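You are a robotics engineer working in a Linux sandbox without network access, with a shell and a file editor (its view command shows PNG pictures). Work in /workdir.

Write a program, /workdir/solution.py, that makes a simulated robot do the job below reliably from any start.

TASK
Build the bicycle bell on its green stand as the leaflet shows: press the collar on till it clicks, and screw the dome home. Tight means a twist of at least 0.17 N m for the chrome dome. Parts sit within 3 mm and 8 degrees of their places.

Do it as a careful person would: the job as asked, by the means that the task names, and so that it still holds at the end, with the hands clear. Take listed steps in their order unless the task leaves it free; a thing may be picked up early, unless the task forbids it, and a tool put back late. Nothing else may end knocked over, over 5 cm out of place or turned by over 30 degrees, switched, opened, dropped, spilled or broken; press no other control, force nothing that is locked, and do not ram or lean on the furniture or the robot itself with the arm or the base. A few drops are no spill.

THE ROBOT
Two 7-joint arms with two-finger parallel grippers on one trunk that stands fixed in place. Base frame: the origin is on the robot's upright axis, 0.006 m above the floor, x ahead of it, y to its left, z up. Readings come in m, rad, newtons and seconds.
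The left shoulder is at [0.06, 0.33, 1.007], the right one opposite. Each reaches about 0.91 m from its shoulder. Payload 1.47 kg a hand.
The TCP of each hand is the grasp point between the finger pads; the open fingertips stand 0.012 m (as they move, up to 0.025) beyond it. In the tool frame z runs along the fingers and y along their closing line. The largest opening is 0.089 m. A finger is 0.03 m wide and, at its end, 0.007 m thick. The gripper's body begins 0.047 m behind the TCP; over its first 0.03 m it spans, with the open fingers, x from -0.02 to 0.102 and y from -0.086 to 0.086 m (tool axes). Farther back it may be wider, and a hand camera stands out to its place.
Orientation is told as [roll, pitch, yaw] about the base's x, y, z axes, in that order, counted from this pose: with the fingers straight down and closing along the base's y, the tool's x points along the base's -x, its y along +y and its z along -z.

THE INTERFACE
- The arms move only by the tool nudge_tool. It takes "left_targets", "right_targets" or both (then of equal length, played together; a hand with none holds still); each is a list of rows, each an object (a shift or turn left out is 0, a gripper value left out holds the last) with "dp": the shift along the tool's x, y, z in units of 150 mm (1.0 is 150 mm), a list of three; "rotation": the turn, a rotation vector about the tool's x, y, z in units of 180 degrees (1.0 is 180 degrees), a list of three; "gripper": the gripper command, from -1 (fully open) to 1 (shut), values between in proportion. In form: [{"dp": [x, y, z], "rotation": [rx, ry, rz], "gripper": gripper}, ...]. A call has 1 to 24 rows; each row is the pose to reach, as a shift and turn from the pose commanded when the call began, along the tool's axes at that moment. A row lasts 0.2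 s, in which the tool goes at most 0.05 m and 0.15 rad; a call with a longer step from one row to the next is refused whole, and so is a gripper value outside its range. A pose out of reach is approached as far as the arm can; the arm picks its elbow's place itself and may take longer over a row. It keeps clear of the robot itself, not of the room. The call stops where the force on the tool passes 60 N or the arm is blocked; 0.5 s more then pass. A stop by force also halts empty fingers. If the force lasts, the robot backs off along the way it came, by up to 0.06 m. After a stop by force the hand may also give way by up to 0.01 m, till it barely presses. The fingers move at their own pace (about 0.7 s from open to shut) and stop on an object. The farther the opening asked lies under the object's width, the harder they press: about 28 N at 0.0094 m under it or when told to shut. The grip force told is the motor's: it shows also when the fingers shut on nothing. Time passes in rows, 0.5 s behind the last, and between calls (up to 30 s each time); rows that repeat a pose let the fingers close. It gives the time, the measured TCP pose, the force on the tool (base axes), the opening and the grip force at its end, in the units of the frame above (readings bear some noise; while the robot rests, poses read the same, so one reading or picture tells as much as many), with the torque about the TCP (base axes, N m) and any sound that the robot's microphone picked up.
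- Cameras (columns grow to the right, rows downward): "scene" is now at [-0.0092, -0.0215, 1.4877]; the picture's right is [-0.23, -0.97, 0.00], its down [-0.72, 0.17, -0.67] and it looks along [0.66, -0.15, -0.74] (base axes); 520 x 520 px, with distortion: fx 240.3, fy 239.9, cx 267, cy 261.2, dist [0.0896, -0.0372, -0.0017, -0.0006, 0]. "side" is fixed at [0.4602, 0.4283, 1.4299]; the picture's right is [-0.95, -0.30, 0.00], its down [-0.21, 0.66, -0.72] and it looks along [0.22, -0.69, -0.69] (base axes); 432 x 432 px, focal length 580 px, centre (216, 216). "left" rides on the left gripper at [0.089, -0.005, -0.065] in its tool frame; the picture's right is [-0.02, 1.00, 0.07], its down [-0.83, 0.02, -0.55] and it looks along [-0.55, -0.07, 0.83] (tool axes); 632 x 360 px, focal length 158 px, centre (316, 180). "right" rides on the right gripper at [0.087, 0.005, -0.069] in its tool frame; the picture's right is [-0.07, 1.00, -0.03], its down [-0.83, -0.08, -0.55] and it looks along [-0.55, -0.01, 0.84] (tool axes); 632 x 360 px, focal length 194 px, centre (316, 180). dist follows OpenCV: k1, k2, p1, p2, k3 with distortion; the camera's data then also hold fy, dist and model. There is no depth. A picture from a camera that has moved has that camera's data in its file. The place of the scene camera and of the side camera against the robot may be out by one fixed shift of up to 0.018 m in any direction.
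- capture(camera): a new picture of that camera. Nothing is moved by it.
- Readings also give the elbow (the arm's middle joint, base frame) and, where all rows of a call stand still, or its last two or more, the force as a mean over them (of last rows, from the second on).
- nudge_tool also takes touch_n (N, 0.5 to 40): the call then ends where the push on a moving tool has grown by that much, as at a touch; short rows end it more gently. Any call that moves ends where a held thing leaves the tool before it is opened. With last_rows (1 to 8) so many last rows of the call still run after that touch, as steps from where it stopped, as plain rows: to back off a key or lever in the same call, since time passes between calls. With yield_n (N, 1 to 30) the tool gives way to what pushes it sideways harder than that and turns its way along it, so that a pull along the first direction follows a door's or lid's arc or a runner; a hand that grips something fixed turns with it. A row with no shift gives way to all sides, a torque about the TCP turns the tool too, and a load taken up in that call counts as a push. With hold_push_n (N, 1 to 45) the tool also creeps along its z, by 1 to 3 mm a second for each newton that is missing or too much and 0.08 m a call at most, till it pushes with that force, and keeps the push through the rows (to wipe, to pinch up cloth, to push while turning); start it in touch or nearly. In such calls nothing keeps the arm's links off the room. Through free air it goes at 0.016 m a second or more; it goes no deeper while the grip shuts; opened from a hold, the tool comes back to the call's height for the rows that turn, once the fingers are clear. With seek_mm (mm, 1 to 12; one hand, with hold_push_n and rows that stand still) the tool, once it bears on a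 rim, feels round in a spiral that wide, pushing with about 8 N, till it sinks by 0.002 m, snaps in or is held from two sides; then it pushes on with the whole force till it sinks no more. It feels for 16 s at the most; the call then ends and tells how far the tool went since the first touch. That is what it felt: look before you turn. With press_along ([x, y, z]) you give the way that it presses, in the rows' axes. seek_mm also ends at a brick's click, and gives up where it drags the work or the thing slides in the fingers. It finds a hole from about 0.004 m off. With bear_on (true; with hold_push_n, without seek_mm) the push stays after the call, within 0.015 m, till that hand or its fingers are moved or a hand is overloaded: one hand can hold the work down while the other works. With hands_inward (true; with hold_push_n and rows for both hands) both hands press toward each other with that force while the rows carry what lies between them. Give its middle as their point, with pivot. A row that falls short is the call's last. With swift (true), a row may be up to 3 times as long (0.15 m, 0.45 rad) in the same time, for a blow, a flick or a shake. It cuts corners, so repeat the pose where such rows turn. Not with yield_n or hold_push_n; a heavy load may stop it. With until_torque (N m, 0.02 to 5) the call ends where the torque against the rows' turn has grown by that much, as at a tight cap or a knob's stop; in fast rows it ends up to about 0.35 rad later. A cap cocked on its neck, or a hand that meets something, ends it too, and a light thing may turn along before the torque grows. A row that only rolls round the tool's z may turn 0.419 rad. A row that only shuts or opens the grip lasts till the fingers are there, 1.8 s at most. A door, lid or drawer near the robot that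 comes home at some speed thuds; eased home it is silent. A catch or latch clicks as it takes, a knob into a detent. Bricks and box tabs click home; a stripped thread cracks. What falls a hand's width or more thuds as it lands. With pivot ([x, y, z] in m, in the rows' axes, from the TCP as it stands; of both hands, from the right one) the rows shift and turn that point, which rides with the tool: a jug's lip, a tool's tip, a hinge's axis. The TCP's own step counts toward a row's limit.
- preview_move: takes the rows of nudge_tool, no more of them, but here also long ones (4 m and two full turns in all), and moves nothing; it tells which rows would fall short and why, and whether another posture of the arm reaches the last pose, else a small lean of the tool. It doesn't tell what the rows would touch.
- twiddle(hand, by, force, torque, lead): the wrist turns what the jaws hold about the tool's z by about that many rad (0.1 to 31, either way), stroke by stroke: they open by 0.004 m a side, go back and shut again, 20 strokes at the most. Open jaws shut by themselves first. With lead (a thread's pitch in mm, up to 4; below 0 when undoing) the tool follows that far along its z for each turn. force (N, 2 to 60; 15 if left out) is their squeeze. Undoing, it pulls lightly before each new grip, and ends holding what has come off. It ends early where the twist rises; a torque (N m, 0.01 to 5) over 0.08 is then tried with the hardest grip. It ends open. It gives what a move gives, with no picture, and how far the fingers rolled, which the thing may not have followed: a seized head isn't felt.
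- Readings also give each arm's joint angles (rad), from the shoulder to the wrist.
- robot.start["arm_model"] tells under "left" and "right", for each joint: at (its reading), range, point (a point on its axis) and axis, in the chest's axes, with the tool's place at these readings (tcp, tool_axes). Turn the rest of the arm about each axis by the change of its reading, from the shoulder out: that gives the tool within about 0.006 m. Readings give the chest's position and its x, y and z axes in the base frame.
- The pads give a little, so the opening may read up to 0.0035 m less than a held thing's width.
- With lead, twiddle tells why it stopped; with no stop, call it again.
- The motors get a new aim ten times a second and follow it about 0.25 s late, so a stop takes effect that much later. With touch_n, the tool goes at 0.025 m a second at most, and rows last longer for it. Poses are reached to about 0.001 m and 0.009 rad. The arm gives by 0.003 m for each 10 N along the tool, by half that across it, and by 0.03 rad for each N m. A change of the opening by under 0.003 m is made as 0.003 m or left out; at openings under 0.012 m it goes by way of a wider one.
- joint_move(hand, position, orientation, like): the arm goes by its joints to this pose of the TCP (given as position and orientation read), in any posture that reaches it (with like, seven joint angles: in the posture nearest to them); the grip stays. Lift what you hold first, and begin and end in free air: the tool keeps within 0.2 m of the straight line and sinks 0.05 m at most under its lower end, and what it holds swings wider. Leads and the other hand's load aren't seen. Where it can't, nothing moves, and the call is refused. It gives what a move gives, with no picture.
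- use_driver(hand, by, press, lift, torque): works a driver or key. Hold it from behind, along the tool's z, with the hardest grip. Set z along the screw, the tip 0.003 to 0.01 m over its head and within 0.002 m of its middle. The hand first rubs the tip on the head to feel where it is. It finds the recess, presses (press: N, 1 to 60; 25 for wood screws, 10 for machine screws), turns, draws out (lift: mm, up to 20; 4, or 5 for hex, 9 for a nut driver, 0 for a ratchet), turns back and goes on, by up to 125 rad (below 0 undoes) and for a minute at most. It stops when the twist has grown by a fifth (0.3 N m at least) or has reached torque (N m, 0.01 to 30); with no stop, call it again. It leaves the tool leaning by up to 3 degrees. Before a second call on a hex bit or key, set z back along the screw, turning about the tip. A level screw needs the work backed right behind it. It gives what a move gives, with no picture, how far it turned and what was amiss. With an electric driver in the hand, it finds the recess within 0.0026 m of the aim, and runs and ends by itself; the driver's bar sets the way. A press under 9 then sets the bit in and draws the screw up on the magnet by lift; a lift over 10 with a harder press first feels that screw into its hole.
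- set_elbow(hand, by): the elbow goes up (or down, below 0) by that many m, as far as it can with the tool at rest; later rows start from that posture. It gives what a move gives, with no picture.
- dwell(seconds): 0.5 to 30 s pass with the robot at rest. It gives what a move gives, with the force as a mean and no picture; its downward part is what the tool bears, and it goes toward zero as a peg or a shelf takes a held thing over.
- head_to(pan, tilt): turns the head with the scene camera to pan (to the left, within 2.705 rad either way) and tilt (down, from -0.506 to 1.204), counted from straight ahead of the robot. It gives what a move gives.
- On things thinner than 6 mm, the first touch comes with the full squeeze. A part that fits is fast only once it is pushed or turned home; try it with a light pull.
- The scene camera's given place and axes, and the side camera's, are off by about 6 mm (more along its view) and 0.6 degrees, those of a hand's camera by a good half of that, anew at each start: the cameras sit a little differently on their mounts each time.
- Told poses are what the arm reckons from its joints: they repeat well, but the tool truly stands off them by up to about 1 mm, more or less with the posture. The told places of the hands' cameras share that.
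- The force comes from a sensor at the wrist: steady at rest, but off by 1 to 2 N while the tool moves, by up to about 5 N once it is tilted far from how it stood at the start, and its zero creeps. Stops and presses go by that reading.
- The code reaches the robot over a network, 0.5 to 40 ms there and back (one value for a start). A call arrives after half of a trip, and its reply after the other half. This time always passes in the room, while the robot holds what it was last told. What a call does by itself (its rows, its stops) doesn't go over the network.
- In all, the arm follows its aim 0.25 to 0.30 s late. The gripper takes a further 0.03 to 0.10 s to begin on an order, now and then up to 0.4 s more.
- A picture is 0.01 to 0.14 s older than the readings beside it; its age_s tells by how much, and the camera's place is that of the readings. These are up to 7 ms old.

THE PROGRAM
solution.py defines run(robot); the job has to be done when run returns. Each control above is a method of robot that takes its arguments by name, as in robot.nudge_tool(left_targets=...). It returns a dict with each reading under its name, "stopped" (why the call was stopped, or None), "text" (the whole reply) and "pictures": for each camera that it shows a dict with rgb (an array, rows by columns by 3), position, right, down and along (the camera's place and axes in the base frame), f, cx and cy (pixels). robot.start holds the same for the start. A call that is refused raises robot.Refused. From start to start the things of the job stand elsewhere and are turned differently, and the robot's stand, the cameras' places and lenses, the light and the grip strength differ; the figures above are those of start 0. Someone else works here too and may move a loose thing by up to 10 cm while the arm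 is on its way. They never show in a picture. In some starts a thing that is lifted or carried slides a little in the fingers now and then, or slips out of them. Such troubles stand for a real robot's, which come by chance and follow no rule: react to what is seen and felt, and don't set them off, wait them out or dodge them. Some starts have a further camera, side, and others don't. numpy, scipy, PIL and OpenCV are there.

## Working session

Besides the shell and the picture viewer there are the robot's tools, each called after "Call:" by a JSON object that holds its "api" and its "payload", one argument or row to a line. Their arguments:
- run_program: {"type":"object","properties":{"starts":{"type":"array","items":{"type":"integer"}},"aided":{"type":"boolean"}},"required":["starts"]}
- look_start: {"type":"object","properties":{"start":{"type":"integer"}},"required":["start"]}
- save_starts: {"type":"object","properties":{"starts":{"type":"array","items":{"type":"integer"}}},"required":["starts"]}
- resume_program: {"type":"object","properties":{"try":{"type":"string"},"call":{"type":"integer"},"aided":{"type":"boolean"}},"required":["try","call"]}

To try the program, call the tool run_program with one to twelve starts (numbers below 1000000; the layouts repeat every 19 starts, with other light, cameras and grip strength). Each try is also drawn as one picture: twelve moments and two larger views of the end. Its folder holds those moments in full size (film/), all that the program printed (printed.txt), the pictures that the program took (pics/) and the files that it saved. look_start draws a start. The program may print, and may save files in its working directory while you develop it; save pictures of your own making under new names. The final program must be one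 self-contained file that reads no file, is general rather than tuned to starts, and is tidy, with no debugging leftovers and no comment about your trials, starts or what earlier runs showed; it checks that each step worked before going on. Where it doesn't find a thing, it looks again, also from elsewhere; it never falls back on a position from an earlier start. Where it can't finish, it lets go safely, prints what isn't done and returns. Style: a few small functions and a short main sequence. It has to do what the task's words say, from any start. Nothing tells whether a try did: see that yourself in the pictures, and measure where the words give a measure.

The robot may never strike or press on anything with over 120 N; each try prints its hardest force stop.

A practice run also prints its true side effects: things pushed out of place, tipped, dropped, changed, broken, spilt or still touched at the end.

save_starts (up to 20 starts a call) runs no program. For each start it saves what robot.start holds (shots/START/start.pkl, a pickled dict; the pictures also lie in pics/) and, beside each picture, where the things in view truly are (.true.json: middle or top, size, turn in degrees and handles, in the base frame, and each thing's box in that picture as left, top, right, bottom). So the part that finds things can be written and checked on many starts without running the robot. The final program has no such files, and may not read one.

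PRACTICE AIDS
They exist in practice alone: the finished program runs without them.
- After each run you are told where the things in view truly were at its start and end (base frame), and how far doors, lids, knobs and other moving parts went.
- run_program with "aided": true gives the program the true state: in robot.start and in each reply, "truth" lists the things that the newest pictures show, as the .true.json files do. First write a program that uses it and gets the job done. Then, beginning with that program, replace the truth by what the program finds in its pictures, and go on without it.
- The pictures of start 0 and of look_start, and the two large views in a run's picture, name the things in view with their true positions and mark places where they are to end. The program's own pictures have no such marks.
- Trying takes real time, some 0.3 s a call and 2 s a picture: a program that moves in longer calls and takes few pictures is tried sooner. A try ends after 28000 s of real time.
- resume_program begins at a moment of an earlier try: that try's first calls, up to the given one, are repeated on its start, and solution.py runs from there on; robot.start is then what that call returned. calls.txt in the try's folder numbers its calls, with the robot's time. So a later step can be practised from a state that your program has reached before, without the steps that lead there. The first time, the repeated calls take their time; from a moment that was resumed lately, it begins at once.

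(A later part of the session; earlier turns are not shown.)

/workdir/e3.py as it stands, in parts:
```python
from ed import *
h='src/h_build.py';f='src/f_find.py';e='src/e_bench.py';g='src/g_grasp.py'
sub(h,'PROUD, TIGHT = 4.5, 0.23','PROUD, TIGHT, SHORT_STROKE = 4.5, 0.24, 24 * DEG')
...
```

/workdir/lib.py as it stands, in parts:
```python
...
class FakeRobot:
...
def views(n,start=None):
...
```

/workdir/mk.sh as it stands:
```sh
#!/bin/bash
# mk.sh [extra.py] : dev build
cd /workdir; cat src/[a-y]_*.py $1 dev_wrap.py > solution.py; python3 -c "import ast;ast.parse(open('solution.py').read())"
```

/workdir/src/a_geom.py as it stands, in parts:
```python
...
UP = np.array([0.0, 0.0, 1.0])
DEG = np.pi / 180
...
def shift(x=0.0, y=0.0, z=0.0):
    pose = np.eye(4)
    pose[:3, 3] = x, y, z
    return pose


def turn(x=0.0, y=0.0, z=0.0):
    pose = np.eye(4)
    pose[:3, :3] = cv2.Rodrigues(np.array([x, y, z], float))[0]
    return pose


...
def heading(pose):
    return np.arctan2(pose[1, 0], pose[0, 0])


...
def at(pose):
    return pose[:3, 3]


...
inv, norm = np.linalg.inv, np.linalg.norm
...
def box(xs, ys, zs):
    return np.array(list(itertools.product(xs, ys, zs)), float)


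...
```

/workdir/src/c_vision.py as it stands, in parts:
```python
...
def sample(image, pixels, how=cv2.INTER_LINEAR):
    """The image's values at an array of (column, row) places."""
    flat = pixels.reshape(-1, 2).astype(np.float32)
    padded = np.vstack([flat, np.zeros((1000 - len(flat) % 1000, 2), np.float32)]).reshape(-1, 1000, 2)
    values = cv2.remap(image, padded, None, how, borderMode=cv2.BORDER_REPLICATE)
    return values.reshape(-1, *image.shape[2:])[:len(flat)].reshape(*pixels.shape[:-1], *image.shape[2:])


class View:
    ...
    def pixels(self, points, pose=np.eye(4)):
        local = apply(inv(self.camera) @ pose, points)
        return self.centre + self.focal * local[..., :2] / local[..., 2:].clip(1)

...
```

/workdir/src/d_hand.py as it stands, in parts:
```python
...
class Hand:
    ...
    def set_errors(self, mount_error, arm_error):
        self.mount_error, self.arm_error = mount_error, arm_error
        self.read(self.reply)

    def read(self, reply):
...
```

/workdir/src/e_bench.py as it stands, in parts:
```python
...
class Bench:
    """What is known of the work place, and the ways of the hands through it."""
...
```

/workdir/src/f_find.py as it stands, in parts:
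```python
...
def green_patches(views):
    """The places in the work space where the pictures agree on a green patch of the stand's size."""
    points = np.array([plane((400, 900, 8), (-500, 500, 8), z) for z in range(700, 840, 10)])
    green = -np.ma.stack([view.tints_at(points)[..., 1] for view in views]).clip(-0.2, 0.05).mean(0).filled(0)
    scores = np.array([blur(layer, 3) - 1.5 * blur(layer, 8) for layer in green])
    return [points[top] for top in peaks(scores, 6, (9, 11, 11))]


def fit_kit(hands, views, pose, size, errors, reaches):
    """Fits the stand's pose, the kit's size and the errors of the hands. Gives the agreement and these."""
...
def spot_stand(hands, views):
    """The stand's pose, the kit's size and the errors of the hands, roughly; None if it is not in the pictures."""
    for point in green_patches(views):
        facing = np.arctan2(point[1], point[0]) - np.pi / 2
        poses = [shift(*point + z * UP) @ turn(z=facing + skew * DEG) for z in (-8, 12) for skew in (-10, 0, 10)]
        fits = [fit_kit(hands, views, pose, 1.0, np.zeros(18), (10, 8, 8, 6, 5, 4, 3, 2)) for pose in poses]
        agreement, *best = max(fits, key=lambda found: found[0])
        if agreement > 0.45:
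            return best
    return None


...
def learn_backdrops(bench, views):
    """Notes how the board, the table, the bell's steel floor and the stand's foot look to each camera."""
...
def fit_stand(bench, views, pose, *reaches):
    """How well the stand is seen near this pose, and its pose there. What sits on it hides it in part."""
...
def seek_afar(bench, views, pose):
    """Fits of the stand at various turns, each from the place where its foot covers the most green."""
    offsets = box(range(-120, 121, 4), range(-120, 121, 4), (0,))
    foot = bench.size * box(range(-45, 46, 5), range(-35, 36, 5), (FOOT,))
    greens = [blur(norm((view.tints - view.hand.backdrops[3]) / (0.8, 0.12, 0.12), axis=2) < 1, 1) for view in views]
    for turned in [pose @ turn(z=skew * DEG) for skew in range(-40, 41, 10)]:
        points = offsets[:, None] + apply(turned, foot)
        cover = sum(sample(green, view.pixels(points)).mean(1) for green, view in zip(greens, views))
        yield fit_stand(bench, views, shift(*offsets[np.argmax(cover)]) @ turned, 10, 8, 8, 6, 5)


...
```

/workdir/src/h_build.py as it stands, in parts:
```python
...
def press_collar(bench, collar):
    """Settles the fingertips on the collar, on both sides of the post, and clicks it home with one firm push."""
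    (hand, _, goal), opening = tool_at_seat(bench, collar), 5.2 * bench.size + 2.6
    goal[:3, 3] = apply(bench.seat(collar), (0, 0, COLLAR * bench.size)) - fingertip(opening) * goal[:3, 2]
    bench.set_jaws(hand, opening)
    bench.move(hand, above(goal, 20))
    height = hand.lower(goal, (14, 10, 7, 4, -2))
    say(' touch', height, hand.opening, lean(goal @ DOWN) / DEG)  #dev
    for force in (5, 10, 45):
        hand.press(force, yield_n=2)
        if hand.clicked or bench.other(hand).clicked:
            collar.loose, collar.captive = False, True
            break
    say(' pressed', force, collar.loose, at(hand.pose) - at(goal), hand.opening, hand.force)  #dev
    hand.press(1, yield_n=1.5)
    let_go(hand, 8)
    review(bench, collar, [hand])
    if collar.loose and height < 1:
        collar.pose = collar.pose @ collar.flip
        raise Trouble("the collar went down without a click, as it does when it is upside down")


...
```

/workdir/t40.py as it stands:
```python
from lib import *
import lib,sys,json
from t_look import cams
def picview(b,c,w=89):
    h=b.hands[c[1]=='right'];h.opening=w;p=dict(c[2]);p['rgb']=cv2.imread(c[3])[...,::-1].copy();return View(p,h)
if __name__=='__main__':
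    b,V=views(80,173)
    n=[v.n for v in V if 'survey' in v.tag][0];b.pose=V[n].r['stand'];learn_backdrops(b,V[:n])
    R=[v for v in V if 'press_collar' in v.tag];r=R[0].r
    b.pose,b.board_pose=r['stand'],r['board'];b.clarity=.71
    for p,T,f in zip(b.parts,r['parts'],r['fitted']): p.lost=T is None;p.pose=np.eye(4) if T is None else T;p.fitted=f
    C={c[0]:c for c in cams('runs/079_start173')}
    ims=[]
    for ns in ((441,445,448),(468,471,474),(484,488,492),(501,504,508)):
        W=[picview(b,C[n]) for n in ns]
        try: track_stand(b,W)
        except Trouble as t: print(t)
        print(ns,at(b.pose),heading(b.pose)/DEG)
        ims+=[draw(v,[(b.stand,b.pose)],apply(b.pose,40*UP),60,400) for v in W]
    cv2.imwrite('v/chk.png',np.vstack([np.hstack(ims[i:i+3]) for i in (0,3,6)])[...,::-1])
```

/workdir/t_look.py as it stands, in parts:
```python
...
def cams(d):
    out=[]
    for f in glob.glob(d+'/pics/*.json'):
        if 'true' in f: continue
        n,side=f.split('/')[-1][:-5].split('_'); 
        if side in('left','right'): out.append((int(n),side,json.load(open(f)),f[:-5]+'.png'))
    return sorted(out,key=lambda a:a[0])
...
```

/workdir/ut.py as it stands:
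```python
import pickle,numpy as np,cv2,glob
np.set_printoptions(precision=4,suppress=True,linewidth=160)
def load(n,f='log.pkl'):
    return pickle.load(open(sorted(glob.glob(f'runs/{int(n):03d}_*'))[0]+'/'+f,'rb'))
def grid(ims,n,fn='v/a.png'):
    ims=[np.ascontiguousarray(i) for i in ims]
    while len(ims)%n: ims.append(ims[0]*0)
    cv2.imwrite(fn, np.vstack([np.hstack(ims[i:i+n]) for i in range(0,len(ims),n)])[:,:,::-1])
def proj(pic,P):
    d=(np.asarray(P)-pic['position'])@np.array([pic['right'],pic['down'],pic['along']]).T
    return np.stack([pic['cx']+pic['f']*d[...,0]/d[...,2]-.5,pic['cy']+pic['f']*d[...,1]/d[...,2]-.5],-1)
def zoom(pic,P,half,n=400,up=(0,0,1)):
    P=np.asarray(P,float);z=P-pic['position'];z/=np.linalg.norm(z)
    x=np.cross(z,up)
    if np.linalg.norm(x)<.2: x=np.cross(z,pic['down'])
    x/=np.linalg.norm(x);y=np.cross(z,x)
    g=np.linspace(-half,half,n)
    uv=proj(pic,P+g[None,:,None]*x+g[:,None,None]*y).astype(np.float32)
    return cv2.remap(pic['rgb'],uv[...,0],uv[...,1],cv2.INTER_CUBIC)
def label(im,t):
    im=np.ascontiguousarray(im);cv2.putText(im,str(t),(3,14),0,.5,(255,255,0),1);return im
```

```bash
cd /workdir && sed -i 's|/ (0.8, 0.12, 0.12), axis=2) < 1, 1)|/ (0.6, 0.07, 0.1), axis=2) < 1, 1)|' src/f_find.py
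export OMP_NUM_THREADS=1 OPENBLAS_NUM_THREADS=1; (timeout 550 python3 t41.py 80:173 80:147 66:105 80:159 > /tmp/a.txt & timeout 550 python3 t41.py 66:115 58:98 66:108 66:111 > /tmp/b.txt; wait); cat /tmp/a.txt /tmp/b.txt | grep new; grep " kit " runs/066_start108/full.txt | cut -c1-60; python3 - <<'E'
from lib import *
for run,s in ((66,108),(80,173)):
    b,V=views(run,s);n=[v.n for v in V if 'survey' in v.tag][0];b.pose=V[n].r['stand'];learn_backdrops(b,V[:n]);print(np.array(b.hands[1].backdrops))
E
```

```text
80:173 new 0.0 0.0 0.0 0.0 | 0.0 0.0 0.0 0.0 | 11s
80:147 new 0.0 0.0 0.0 0.0 | 0.0 0.1 0.0 0.0 | 12s
66:105 new 0.0 0.0 0.0 0.0 | 0.0 0.0 0.0 0.0 | 12s
80:159 new 0.0 0.0 0.0 0.0 | 0.0 0.0 0.0 0.0 | 13s
66:115 new 0.0 0.0 0.0 0.0 | 0.0 0.0 0.0 0.0 | 11s
58:98 new 0.0 0.0 0.0 0.0 | 0.0 0.0 0.0 0.0 | 12s
66:108 new 6.9 7.2 0.0  X  | 0.1 0.1  X   X  | 12s
66:111 new 0.0 0.0 0.0 0.0 | 0.1 0.1 0.1 0.1 | 14s
#62 kit 0.64 0.67 [ 641.29 -206.28  758.94] [-1.04  0.34  0.
[[ 4.89  0.07  0.29]
 [ 4.56  0.11  0.33]
 [ 5.1  -0.08  0.05]
 [ 4.63 -0.34  0.19]]
[[ 4.92  0.07  0.23]
 [ 4.38  0.2   0.3 ]
 [ 5.1  -0.05  0.06]
 [ 4.38 -0.23  0.13]]
```

```bash
cd /workdir && cat > t42.py <<'E'
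from lib import *
b,V=views(66,108);n=[v.n for v in V if 'survey' in v.tag][0];b.pose=V[n].r['stand'];learn_backdrops(b,V[:n]);b.clarity=.64
G=[list(g)[:3] for k,g in itertools.groupby(V,lambda v:'review' in v.tag) if k];W=G[1];r=W[-1].r
b.pose,b.board_pose=r['stand'],r['board']
for p,P,f in zip(b.parts,r['parts'],r['fitted']): p.lost=P is None;p.pose=np.eye(4) if P is None else P;p.fitted=f
print(fit_stand(b,W,b.pose)[0])
for a,p in seek_afar(b,W,b.pose): print(round(a,2),at(p)-at(b.pose),round(heading(inv(b.pose)@p)/DEG))
g=[255*(norm((v.tints - v.hand.backdrops[3]) / (0.6, 0.07, 0.1), axis=2) < 1).astype(np.uint8) for v in W]
cv2.imwrite('v/chk.png',np.vstack([np.hstack([v.rgb[...,::-1],np.dstack([m]*3)]) for v,m in zip(W,g)]))
E
python3 t42.py
```

```text
0.9421526194002876
0.11 [ 121.84 -115.31   -0.  ] -34
0.13 [ 125.63 -119.67   -0.  ] -15
0.18 [ 128.71 -120.65    0.  ] -13
0.13 [ 124.02 -120.76    0.  ] -9
0.1 [ 120.52 -122.22   -0.  ] 2
0.1 [ 120.46 -122.89   -0.  ] 3
0.11 [ 122.15 -121.39   -0.  ] 19
0.16 [ 122.51 -120.64   -0.  ] 22
0.15 [ 120.76 -120.85   -0.  ] 48
```

View /workdir/v/chk.png

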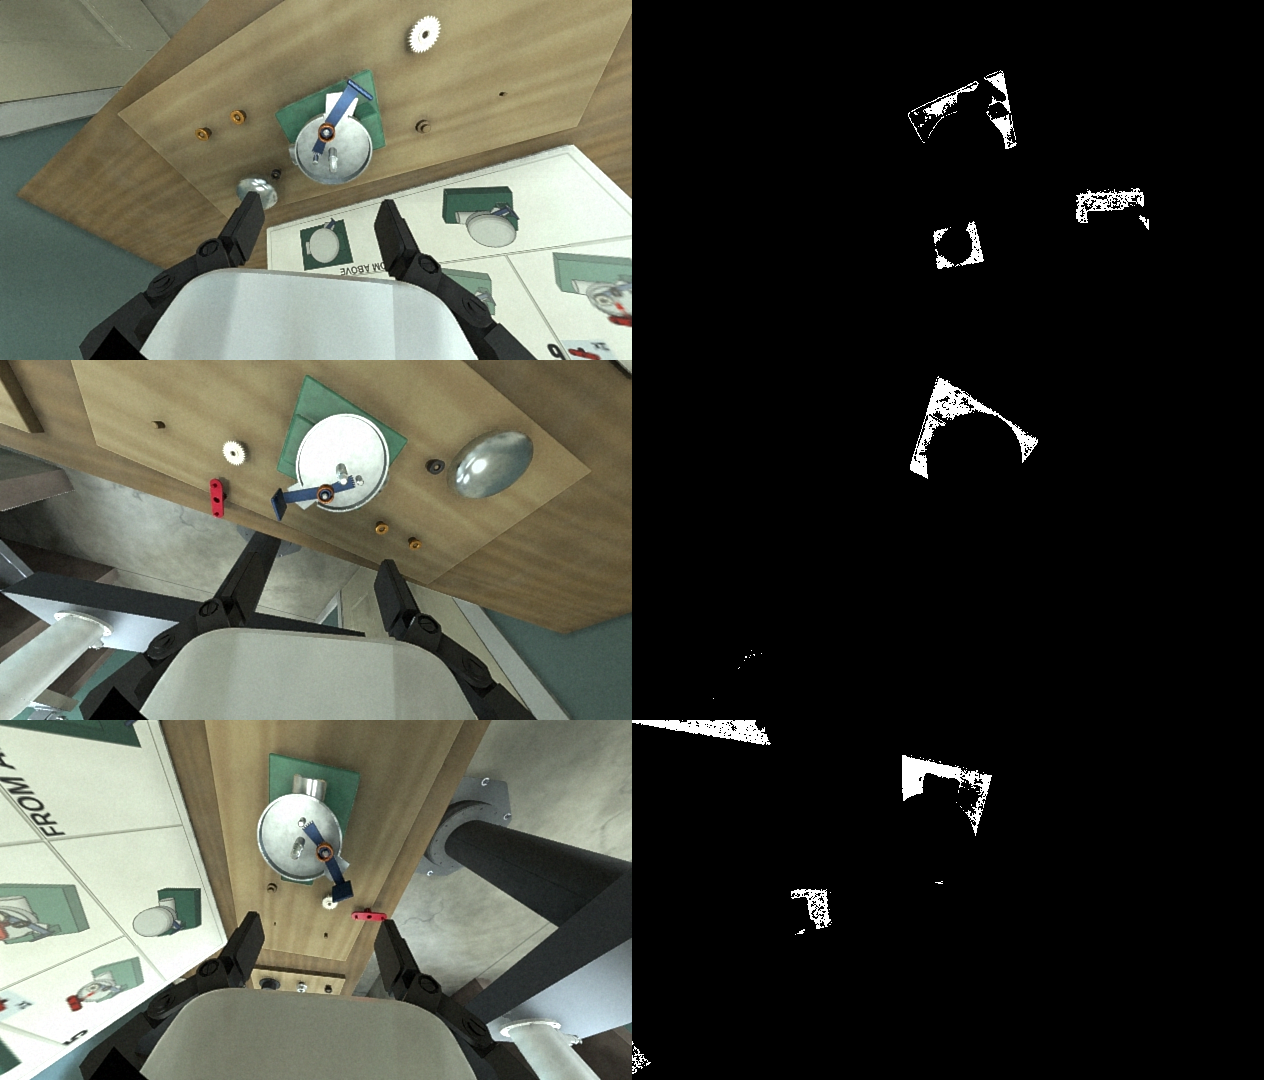

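```bash
cd /workdir && python3 - <<'E'
def sub(f,a,b):
    s=open(f).read(); assert s.count(a)==1,(f,a); open(f,'w').write(s.replace(a,b))
sub('src/f_find.py','cover = sum(sample(green, view.pixels(points)).mean(1) for green, view in zip(greens, views))','cover = np.min([sample(green, view.pixels(points)).mean(1) for green, view in zip(greens, views)], axis=0)')
sub('src/f_find.py','(0.6, 0.07, 0.1), axis=2)','(0.7, 0.1, 0.11), axis=2)')
E
export OMP_NUM_THREADS=1 OPENBLAS_NUM_THREADS=1; (timeout 550 python3 t41.py 80:173 80:147 66:105 80:159 > /tmp/a.txt & timeout 550 python3 t41.py 66:115 58:98 66:108 66:111 > /tmp/b.txt; wait); cat /tmp/a.txt /tmp/b.txt | grep new
cat > t43.py <<'E'
# first rough fit of the stand on the overview pictures of final runs
from lib import *
import lib,sys,json
from t_look import cams
from t40 import picview
import re
for a in sys.argv[1:]:
    run,s=a.split(':');d=f'runs/{int(run):03d}_start{s}'
    b,V=views(run,s)
    ref,size=V[20].r['stand'] if 'survey' in V[20].tag else [v for v in V if 'survey' in v.tag][0].r['stand'],b.size
    for h in b.hands: h.set_errors(np.zeros(6),np.zeros(3))
    W=V[:4];point=green_patches(W)[0];facing=np.arctan2(point[1],point[0])-np.pi/2
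    print(a,'patch-true',point-at(ref),'yaw',round((facing-heading(ref))/DEG),'size',round(size,2))
    for z in (-28,-8,12):
        o=[]
        for skew in (-10,0,10):
            g,p,k,e=fit_kit(b.hands,W,shift(*point+z*UP)@turn(z=facing+skew*DEG),1.,np.zeros(18),(10,8,8,6,5,4,3,2))
            o.append('%.2f/%.0f'%(g,norm(at(p)-at(ref))))
        print('  ',z,*o,flush=True)
E
timeout 300 python3 t43.py 80:147 80:159 80:173
```

```text
80:173 new 0.0 0.0 0.0 0.0 | 0.1 0.0 0.0 0.0 | 13s
80:147 new 0.0 0.0 0.0 0.0 | 0.0 0.1 0.0 0.0 | 13s
66:105 new 0.0 0.0 0.0 0.0 | 0.0 0.0 0.0 0.0 | 13s
80:159 new 0.0 0.0 0.0 0.0 | 0.0 0.0 0.0  X  | 13s
66:115 new 0.0 0.0 0.0 0.0 | 0.0 0.0 0.0 0.0 | 13s
58:98 new 0.0 0.0 0.0 0.0 | 0.0 0.0 0.0 0.0 | 13s
66:108 new 0.0 0.0 0.0 0.0 | 0.0 0.1 0.0 0.0 | 12s
66:111 new 0.0 0.0 0.0 0.0 | 0.1 0.1 0.1 0.1 | 14s
80:147 patch-true [ 66.35 629.68 -44.8 ] yaw 39 size 1.05
   -28 0.19/628 0.20/623 0.20/621
   -8 0.18/634 0.19/628 0.20/625
   12 0.18/632 0.18/645 0.17/641
80:159 patch-true [118.82 554.83  16.5 ] yaw 32 size 0.92
   -28 0.24/568 0.22/568 0.22/572
   -8 0.24/557 0.22/554 0.21/570
   12 0.22/564 0.20/570 0.21/568
80:173 patch-true [ 97.4  565.81  29.06] yaw 35 size 0.91
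   -28 0.21/582 0.21/584 0.21/584
   -8 0.22/575 0.21/569 0.21/573
   12 0.21/578 0.21/574 0.20/574
```

```bash
cd /workdir && ls shots | sort -n | tr '\n' ' '; cat > t43.py <<'E'
# first rough fit of the stand on the overview pictures of final runs
from lib import *
import lib,sys,json
from t_look import cams
from t40 import picview
for a in sys.argv[1:]:
    run,s=a.split(':');d=f'runs/{int(run):03d}_start{s}'
    b=Bench(FakeRobot(int(s)))
    W=[picview(b,c) for c in cams(d) if c[0]>0][:4]
    point=[p for p in green_patches(W) if p[1]<200][0];facing=np.arctan2(point[1],point[0])-np.pi/2
    F={(z,skew):fit_kit(b.hands,W,shift(*point+z*UP)@turn(z=facing+skew*DEG),1.,np.zeros(18),(10,8,8,6,5,4,3,2)) for z in (-28,-8,12) for skew in (-10,0,10)}
    ref=max(F.values(),key=lambda f:f[0])[1]
    print(a,(point-at(ref)).round(),round((facing-heading(ref))/DEG),' | '.join(' '.join('%.2f/%.0f'%(F[z,k][0],norm(at(F[z,k][1])-at(ref))) for k in (-10,0,10)) for z in (-28,-8,12)),flush=True)
E
```

```text
0 1 2 3 4 5 6 7 8 9 10 11 12 13 14 15 16 17 18 19 20 21 22 23 24 25 26 27 28 29 30 31 32 33 34 35 36 37 53 129 134 1000 1001 1002 1003 1004 1005 1006 1007 1008 1009 1010 1011 1012 1013 1014 1015 1016 1017 2000 2001 2002 2003 2004 2005 2006 2007 2008 2009 2010 2011 2012 2013 2014 2015 2016 2017 2018 2019 2020 2021 2022 2023 2024 2025 2026 2027 2028 2029 2030 2031 2032 2033 2034 2035 2036 2037 2038 2039 2040 2041 2042 2043 2044 2045 2046 2047 2048 2049 2050 2051 2052 2053 2054 2055 2056 2057 2058 2059 
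```

Call:
{"api": "save_starts", "payload": {
  "starts": [141,142,143,144,145,146,147,148,149,150,151,152,153,154,156,157,159,167,172,173]
}}

```text
shots/141: start.pkl, pics/000_scene.true.json, pics/000_right.true.json, pics/000_left.true.json, pics/000_side.true.json
shots/142: start.pkl, pics/000_scene.true.json, pics/000_right.true.json, pics/000_left.true.json, pics/000_side.true.json
shots/143: start.pkl, pics/000_scene.true.json, pics/000_right.true.json, pics/000_left.true.json, pics/000_side.true.json
shots/144: start.pkl, pics/000_scene.true.json, pics/000_right.true.json, pics/000_left.true.json, pics/000_side.true.json
shots/145: start.pkl, pics/000_scene.true.json, pics/000_right.true.json, pics/000_left.true.json, pics/000_side.true.json
shots/146: start.pkl, pics/000_scene.true.json, pics/000_right.true.json, pics/000_left.true.json, pics/000_side.true.json
shots/147: start.pkl, pics/000_scene.true.json, pics/000_right.true.json, pics/000_left.true.json, pics/000_side.true.json
shots/148: start.pkl, pics/000_scene.true.json, pics/000_right.true.json, pics/000_left.true.json, pics/000_side.true.json
shots/149: start.pkl, pics/000_scene.true.json, pics/000_right.true.json, pics/000_left.true.json, pics/000_side.true.json
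shots/150: start.pkl, pics/000_scene.true.json, pics/000_right.true.json, pics/000_left.true.json, pics/000_side.true.json
shots/151: start.pkl, pics/000_scene.true.json, pics/000_right.true.json, pics/000_left.true.json, pics/000_side.true.json
shots/152: start.pkl, pics/000_scene.true.json, pics/000_right.true.json, pics/000_left.true.json, pics/000_side.true.json
shots/153: start.pkl, pics/000_scene.true.json, pics/000_right.true.json, pics/000_left.true.json, pics/000_side.true.json
shots/154: start.pkl, pics/000_scene.true.json, pics/000_right.true.json, pics/000_left.true.json, pics/000_side.true.json
shots/156: start.pkl, pics/000_scene.true.json, pics/000_right.true.json, pics/000_left.true.json, pics/000_side.true.json
shots/157: start.pkl, pics/000_scene.true.json, pics/000_right.true.json, pics/000_left.true.json, pics/000_side.true.json
shots/159: start.pkl, pics/000_scene.true.json, pics/000_right.true.json, pics/000_left.true.json, pics/000_side.true.json
shots/167: start.pkl, pics/000_scene.true.json, pics/000_right.true.json, pics/000_left.true.json, pics/000_side.true.json
shots/172: start.pkl, pics/000_scene.true.json, pics/000_right.true.json, pics/000_left.true.json, pics/000_side.true.json
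shots/173: start.pkl, pics/000_scene.true.json, pics/000_right.true.json, pics/000_left.true.json, pics/000_side.true.json
```

```bash
cd /workdir && export OMP_NUM_THREADS=1 OPENBLAS_NUM_THREADS=1; (timeout 550 python3 t43.py 78:{141,142,143,144,145,146,148,150,153,154} > /tmp/a.txt & timeout 550 python3 t43.py 79:{147,149,151,152,156,157,159,167,172,173} > /tmp/b.txt; wait); cat /tmp/a.txt /tmp/b.txt
```

```text
78:141 [-4. -4. 30.] 12 0.05/0 0.05/10 0.04/9 | 0.04/22 0.04/21 0.04/23 | 0.04/41 0.04/44 0.04/42
78:142 [ -1. -24.   9.] 0 0.25/36 0.49/31 0.23/33 | 0.28/10 0.62/5 0.30/10 | 0.74/0 0.74/0 0.74/0
78:143 [ 2. 20. 16.] 0 0.56/5 0.60/2 0.31/7 | 0.68/0 0.68/0 0.68/0 | 0.68/0 0.68/0 0.68/0
78:144 [ 7. 10. -4.] -4 0.18/52 0.48/49 0.48/50 | 0.27/7 0.73/0 0.73/0 | 0.35/1 0.73/0 0.73/0
78:145 [ -4.  -1. -29.] -14 0.17/49 0.24/12 0.71/2 | 0.28/1 0.73/0 0.73/0 | 0.29/1 0.73/0 0.73/0
78:146 [ 7. 11.  2.] -5 0.20/36 0.44/25 0.50/13 | 0.73/0 0.73/0 0.73/0 | 0.73/0 0.73/0 0.73/0
78:148 [ 2. 18.  6.] -6 0.18/40 0.46/31 0.46/31 | 0.20/10 0.45/15 0.47/12 | 0.22/12 0.53/0 0.52/0
78:150 [ -6.  -2. -43.] -9 0.18/82 0.58/20 0.70/0 | 0.53/2 0.70/0 0.70/0 | 0.68/1 0.70/0 0.70/0
78:153 [ -2.  -3. -34.] 1 0.59/35 0.65/14 0.57/41 | 0.75/0 0.75/0 0.75/0 | 0.75/0 0.75/0 0.75/0
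78:154 [ 0. 21. 10.] -8 0.16/31 0.20/15 0.50/5 | 0.24/8 0.61/0 0.61/0 | 0.61/0 0.61/0 0.61/0
79:147 [-1. 16. -4.] -6 0.15/48 0.45/24 0.45/24 | 0.17/9 0.42/20 0.44/13 | 0.19/7 0.51/0 0.51/2
79:149 [  7.  11. -16.] -8 0.17/49 0.47/51 0.47/52 | 0.23/5 0.67/0 0.67/0 | 0.25/4 0.67/0 0.67/0
79:151 [-0. 18. 11.] -4 0.20/40 0.44/21 0.47/11 | 0.27/4 0.73/0 0.73/0 | 0.62/7 0.73/0 0.65/9
79:152 [ 7. 14. -7.] -4 0.16/44 0.48/41 0.48/41 | 0.24/8 0.69/0 0.69/0 | 0.27/0 0.69/0 0.69/0
79:156 [-5.  1. 29.] 10 0.04/0 0.03/6 0.03/9 | 0.03/15 0.03/17 0.03/18 | 0.03/33 0.03/36 0.02/33
79:157 [ 2. 29. 28.] -1 0.26/23 0.41/31 0.18/29 | 0.31/28 0.50/18 0.21/29 | 0.67/0 0.67/0 0.51/21
79:159 [ 0. 19. 14.] -6 0.18/21 0.23/29 0.22/26 | 0.20/21 0.56/4 0.44/9 | 0.20/25 0.62/0 0.21/26
79:167 [-1. 25. 24.] -6 0.18/29 0.51/37 0.51/37 | 0.22/14 0.71/0 0.71/0 | 0.24/15 0.71/0 0.71/0
79:172 [  5.  -3. -43.] 1 0.50/56 0.50/51 0.50/55 | 0.65/0 0.65/0 0.65/0 | 0.65/0 0.65/0 0.65/0
79:173 [ 0.  6. -1.] -9 0.29/9 0.61/2 0.61/2 | 0.74/0 0.74/0 0.74/0 | 0.74/0 0.74/0 0.74/0
```

```bash
cd /workdir && cat > t44.py <<'E'
from lib import *
import lib,sys,json
from t_look import cams
from t40 import picview
R=(10,8,8,6,5,4,3,2)
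for a in sys.argv[1:]:
    run,s=a.split(':');d=f'runs/{int(run):03d}_start{s}'
    b=Bench(FakeRobot(int(s)))
    W=[picview(b,c) for c in cams(d) if c[0]>0][:4]
    t=time.process_time();best=spot_stand(b.hands,W);t=time.process_time()-t
    g=fit_kit(b.hands,W,*best,(2,))
    F=[fit_kit(b.hands,W,shift(*o)@best[0],1.,np.zeros(18),R) for o in box((0,),(-15,0,15),(-12,12))]
    print(a,'%.0fs %.2f'%(t,g[0]),' '.join('%.2f/%.0f'%(f[0],norm(at(f[1])-at(g[1]))) for f in F),flush=True)
E
export OMP_NUM_THREADS=1 OPENBLAS_NUM_THREADS=1; (timeout 550 python3 t44.py 78:{141,148,154} 79:157 > /tmp/a.txt & timeout 550 python3 t44.py 79:{147,156,159,172} > /tmp/b.txt; wait); cat /tmp/a.txt /tmp/b.txt
```

```text
78:141 11s 0.72 0.72/1 0.72/1 0.72/1 0.72/1 0.72/1 0.72/1
78:148 12s 0.53 0.71/22 0.70/22 0.70/22 0.70/22 0.45/14 0.53/4
78:154 7s 0.61 0.61/0 0.61/0 0.61/0 0.61/0 0.61/0 0.61/0
79:157 7s 0.67 0.67/0 0.49/5 0.67/0 0.67/0 0.57/4 0.67/0
79:147 11s 0.51 0.73/24 0.73/23 0.73/24 0.72/23 0.44/11 0.50/3
79:156 15s 0.65 0.65/2 0.65/0 0.65/0 0.65/0 0.65/0 0.65/0
79:159 7s 0.63 0.72/12 0.33/29 0.72/12 0.72/12 0.72/12 0.72/12
79:172 6s 0.65 0.65/0 0.65/0 0.65/0 0.65/0 0.65/0 0.65/0
```

```bash
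cd /workdir && python3 - <<'E'
def sub(f,a,b):
    s=open(f).read(); assert s.count(a)==1,(f,a); open(f,'w').write(s.replace(a,b))
sub('src/f_find.py','''    for point in green_patches(views):
        facing = np.arctan2(point[1], point[0]) - np.pi / 2
        poses = [shift(*point + z * UP) @ turn(z=facing + skew * DEG) for z in (-8, 12) for skew in (-10, 0, 10)]
        fits = [fit_kit(hands, views, pose, 1.0, np.zeros(18), (10, 8, 8, 6, 5, 4, 3, 2)) for pose in poses]
        agreement, *best = max(fits, key=lambda found: found[0])
        if agreement > 0.45:
            return best
    return None
''','''    def best_fit(poses, *known):
        fits = [fit_kit(hands, views, pose, 1.0, np.zeros(18), (10, 8, 8, 6, 5, 4, 3, 2)) for pose in poses]
        return max(*fits, *known, key=lambda found: found[0])

    for point in green_patches(views):
        facing = turn(z=np.arctan2(point[1], point[0]) - np.pi / 2)
        best = best_fit(shift(*point + z * UP) @ facing @ turn(z=skew * DEG) for z in (-8, 12) for skew in (-10, 0, 10))
        if best[0] > 0.33:
            best = best_fit([shift(*offset) @ best[1] for offset in box((0,), (-15, 0, 15), (-12, 12))], best)
        if best[0] > 0.45:
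            return best[1:]
    return None
''')
sub('src/h_build.py','''    """Settles the fingertips on the collar, on both sides of the post, and clicks it home with one firm push."""''',
'''    """Settles the fingertips on the collar, on both sides of the post, and pushes harder until it has clicked."""''')
E
sed -n '/^def press_collar/,/^def centred/p' src/h_build.py; ./mk.sh
```

```text
def press_collar(bench, collar):
    """Settles the fingertips on the collar, on both sides of the post, and pushes harder until it has clicked."""
    (hand, _, goal), opening = tool_at_seat(bench, collar), 5.2 * bench.size + 2.6
    goal[:3, 3] = apply(bench.seat(collar), (0, 0, COLLAR * bench.size)) - fingertip(opening) * goal[:3, 2]
    bench.set_jaws(hand, opening)
    bench.move(hand, above(goal, 20))
    height = hand.lower(goal, (14, 10, 7, 4, -2))
    say(' touch', height, hand.opening, lean(goal @ DOWN) / DEG)  #dev
    for force in (5, 10, 45):
        hand.press(force, yield_n=2)
        if hand.clicked or bench.other(hand).clicked:
            collar.loose, collar.captive = False, True
            break
    say(' pressed', force, collar.loose, at(hand.pose) - at(goal), hand.opening, hand.force)  #dev
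    hand.press(1, yield_n=1.5)
    let_go(hand, 8)
    review(bench, collar, [hand])
    if collar.loose and height < 1:
        collar.pose = collar.pose @ collar.flip
        raise Trouble("the collar went down without a click, as it does when it is upside down")


def centred(hand, pose, middle):
```

Call:
{"api": "run_program", "payload": {
  "starts": [159,173,147,129],
  "aided": true
}}

```text
start 159: the program ran to its end; ended at 1267 s after 625 calls; force stops 0; side effects: none; picture: runs/082_start159/film.png
truly, at the start (base frame, m): thumb lever middle [0.784, -0.075, 0.764], turned -145.0 degrees; lever spring middle [0.743, -0.162, 0.758], turned -24.0 degrees; cog middle [0.683, -0.138, 0.764], turned -1.0 degrees; spinner middle [0.706, -0.099, 0.764], turned -132.0 degrees; striker ring middle [0.65, -0.294, 0.764], turned -114.0 degrees; striker ring middle [0.642, -0.341, 0.764], turned 91.0 degrees; collar middle [0.695, -0.297, 0.758], turned -35.0 degrees; chrome dome middle [0.717, -0.488, 0.753], turned -21.0 degrees; black lock nut middle [0.687, 0.087, 0.763], turned -100.0 degrees; hub cone middle [0.745, 0.076, 0.764], turned -100.0 degrees; snap ring middle [0.749, 0.15, 0.764], turned -100.0 degrees; hub sprocket middle [0.747, 0.239, 0.763], turned -100.0 degrees; driver middle [0.816, 0.073, 0.765], turned -100.0 degrees
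truly, at the end (base frame, m): thumb lever middle [0.687, -0.211, 0.822], turned -101.0 degrees; lever spring middle [0.69, -0.218, 0.818], turned -90.0 degrees; cog middle [0.704, -0.236, 0.817], turned -11.0 degrees; spinner middle [0.706, -0.223, 0.822], turned -101.0 degrees; striker ring middle [0.704, -0.239, 0.827], turned -114.0 degrees; striker ring middle [0.71, -0.207, 0.827], turned 61.0 degrees; collar middle [0.706, -0.223, 0.829], turned -29.0 degrees; chrome dome middle [0.706, -0.223, 0.83], turned 153.0 degrees; hub cone middle [0.745, 0.076, 0.764], turned -100.0 degrees; snap ring middle [0.749, 0.15, 0.764], turned -100.0 degrees; hub sprocket middle [0.747, 0.239, 0.763], turned -100.0 degrees; driver middle [0.816, 0.073, 0.765], turned -100.0 degrees; ball ring middle [0.844, 0.233, 0.761], turned -100.0 degrees; axle stand middle [0.832, 0.335, 0.815], turned -100.0 degrees; hub gear board middle [0.803, 0.337, 0.755], turned -100.0 degrees
The bell is built.

start 173: the program ran to its end; ended at 1616 s after 790 calls; force stops 1, the hardest at 60 N; side effects: none; picture: runs/082_start173/film.png
truly, at the start (base frame, m): thumb lever middle [0.611, 0.049, 0.759], turned -175.0 degrees; cog middle [0.613, -0.117, 0.77], turned -116.0 degrees; spinner middle [0.704, -0.037, 0.77], turned -151.0 degrees; striker ring middle [0.586, -0.273, 0.77], turned -84.0 degrees; striker ring middle [0.579, -0.319, 0.77], turned 96.0 degrees; chrome dome middle [0.687, -0.366, 0.771], turned -40.0 degrees; black lock nut middle [0.609, 0.119, 0.77], turned -96.0 degrees; lock washer middle [0.605, 0.174, 0.771], turned -96.0 degrees; bell base middle [0.637, -0.201, 0.802], turned -98.0 degrees; hub cone middle [0.669, 0.113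, 0.771], turned -96.0 degrees; bicycle bell board middle [0.634, -0.2, 0.761], turned -98.0 degrees; snap ring middle [0.666, 0.188, 0.771], turned -96.0 degrees
truly, at the end (base frame, m): thumb lever middle [0.609, -0.195, 0.828], turned -103.0 degrees; lever spring middle [0.611, -0.203, 0.824], turned 80.0 degrees; cog middle [0.624, -0.221, 0.823], turned -137.0 degrees; spinner middle [0.627, -0.208, 0.828], turned -102.0 degrees; striker ring middle [0.63, -0.193, 0.833], turned -90.0 degrees; striker ring middle [0.623, -0.224, 0.833], turned 161.0 degrees; chrome dome middle [0.627, -0.208, 0.836], turned -71.0 degrees; lock washer middle [0.605, 0.174, 0.771], turned -96.0 degrees; black lock nut middle [0.609, 0.119, 0.77], turned -96.0 degrees; hub cone middle [0.669, 0.113, 0.771], turned -96.0 degrees; snap ring middle [0.666, 0.188, 0.771], turned -96.0 degrees; hub sprocket middle [0.658, 0.278, 0.77], turned -96.0 degrees; driver middle [0.74, 0.116, 0.772], turned -96.0 degrees; ball cage middle [0.751, 0.196, 0.764], turned -96.0 degrees; ball ring middle [0.757, 0.28, 0.768], turned -96.0 degrees; axle stand middle [0.736, 0.382, 0.823], turned -96.0 degrees
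Trouble: the lever slipped out of the fingers
Trouble: the dome does not go down its pin
The bell is built.

start 147: the program ran to its end; ended at 1396 s after 679 calls; force stops 0; side effects: none; picture: runs/082_start147/film.png
truly, at the start (base frame, m): thumb lever middle [0.687, 0.083, 0.756], turned -114.0 degrees; lever spring middle [0.673, -0.049, 0.755], turned 4.0 degrees; cog middle [0.593, -0.043, 0.755], turned -177.0 degrees; spinner middle [0.659, 0.019, 0.756], turned 46.0 degrees; striker ring middle [0.576, -0.225, 0.755], turned 82.0 degrees; striker ring middle [0.573, -0.279, 0.755], turned 70.0 degrees; collar middle [0.656, -0.23, 0.755], turned -94.0 degrees; chrome dome middle [0.563, -0.378, 0.754], turned 15.0 degrees; black lock nut middle [0.571, 0.169, 0.752], turned -94.0 degrees; lock washer middle [0.564, 0.225, 0.753], turned -94.0 degrees; bell base middle [0.629, -0.137, 0.792], turned -94.0 degrees; hub cone middle [0.632, 0.165, 0.754], turned -94.0 degrees; bicycle bell board middle [0.625, -0.137, 0.745], turned -94.0 degrees; snap ring middle [0.627, 0.241, 0.753], turned -94.0 degrees
truly, at the end (base frame, m): thumb lever middle [0.602, -0.127, 0.822], turned -97.0 degrees; lever spring middle [0.606, -0.136, 0.818], turned -27.0 degrees; cog middle [0.624, -0.154, 0.816], turned 173.0 degrees; spinner middle [0.625, -0.14, 0.822], turned 84.0 degrees; striker ring middle [0.623, -0.158, 0.828], turned 36.0 degrees; striker ring middle [0.627, -0.123, 0.828], turned 65.0 degrees; collar middle [0.625, -0.14, 0.831], turned -96.0 degrees; chrome dome middle [0.625, -0.14, 0.831], turned 174.0 degrees; black lock nut middle [0.571, 0.169, 0.752], turned -94.0 degrees; hub cone middle [0.632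, 0.165, 0.754], turned -94.0 degrees; snap ring middle [0.627, 0.241, 0.753], turned -94.0 degrees; hub sprocket middle [0.615, 0.334, 0.753], turned -94.0 degrees; driver middle [0.705, 0.17, 0.755], turned -94.0 degrees; ball cage middle [0.714, 0.253, 0.754], turned -94.0 degrees; ball ring middle [0.716, 0.34, 0.75], turned -94.0 degrees; axle stand middle [0.691, 0.444, 0.807], turned -94.0 degrees
The bell is built.

start 129: the program ran to its end; ended at 1389 s after 667 calls; force stops 0; side effects: none; picture: runs/082_start129/film.png
truly, at the start (base frame, m): thumb lever middle [0.61, -0.115, 0.758], turned 144.0 degrees; lever spring middle [0.748, -0.07, 0.757], turned -94.0 degrees; cog middle [0.669, -0.064, 0.757], turned 84.0 degrees; spinner middle [0.693, -0.303, 0.757], turned 100.0 degrees; striker ring middle [0.65, -0.242, 0.757], turned 100.0 degrees; striker ring middle [0.647, -0.295, 0.757], turned -84.0 degrees; collar middle [0.729, -0.248, 0.757], turned -94.0 degrees; chrome dome middle [0.723, -0.374, 0.758], turned -88.0 degrees; black lock nut middle [0.651, 0.157, 0.754], turned -94.0 degrees; lock washer middle [0.646, 0.213, 0.755], turned -94.0 degrees; hub cone middle [0.711, 0.153, 0.755], turned -94.0 degrees; bell base middle [0.703, -0.156, 0.793], turned -94.0 degrees; snap ring middle [0.707, 0.227, 0.755], turned -94.0 degrees; bicycle bell board middle [0.699, -0.156, 0.746], turned -94.0 degrees; driver middle [0.783, 0.157, 0.756], turned -94.0 degrees
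truly, at the end (base frame, m): thumb lever middle [0.682, -0.145, 0.823], turned -95.0 degrees; lever spring middle [0.686, -0.153, 0.818], turned -110.0 degrees; cog middle [0.704, -0.171, 0.817], turned 68.0 degrees; spinner middle [0.705, -0.157, 0.823], turned 83.0 degrees; striker ring middle [0.707, -0.14, 0.829], turned 38.0 degrees; striker ring middle [0.704, -0.174, 0.829], turned -115.0 degrees; collar middle [0.705, -0.157, 0.831], turned -95.0 degrees; chrome dome middle [0.705, -0.157, 0.831], turned -33.0 degrees; lock washer middle [0.646, 0.213, 0.755], turned -94.0 degrees; black lock nut middle [0.651, 0.157, 0.754], turned -94.0 degrees; hub cone middle [0.711, 0.153, 0.755], turned -94.0 degrees; snap ring middle [0.707, 0.227, 0.755], turned -94.0 degrees; hub sprocket middle [0.696, 0.318, 0.754], turned -94.0 degrees; driver middle [0.783, 0.157, 0.756], turned -94.0 degrees; ball cage middle [0.792, 0.237, 0.756], turned -94.0 degrees; ball ring middle [0.795, 0.322, 0.752], turned -94.0 degrees
The bell is built.
```

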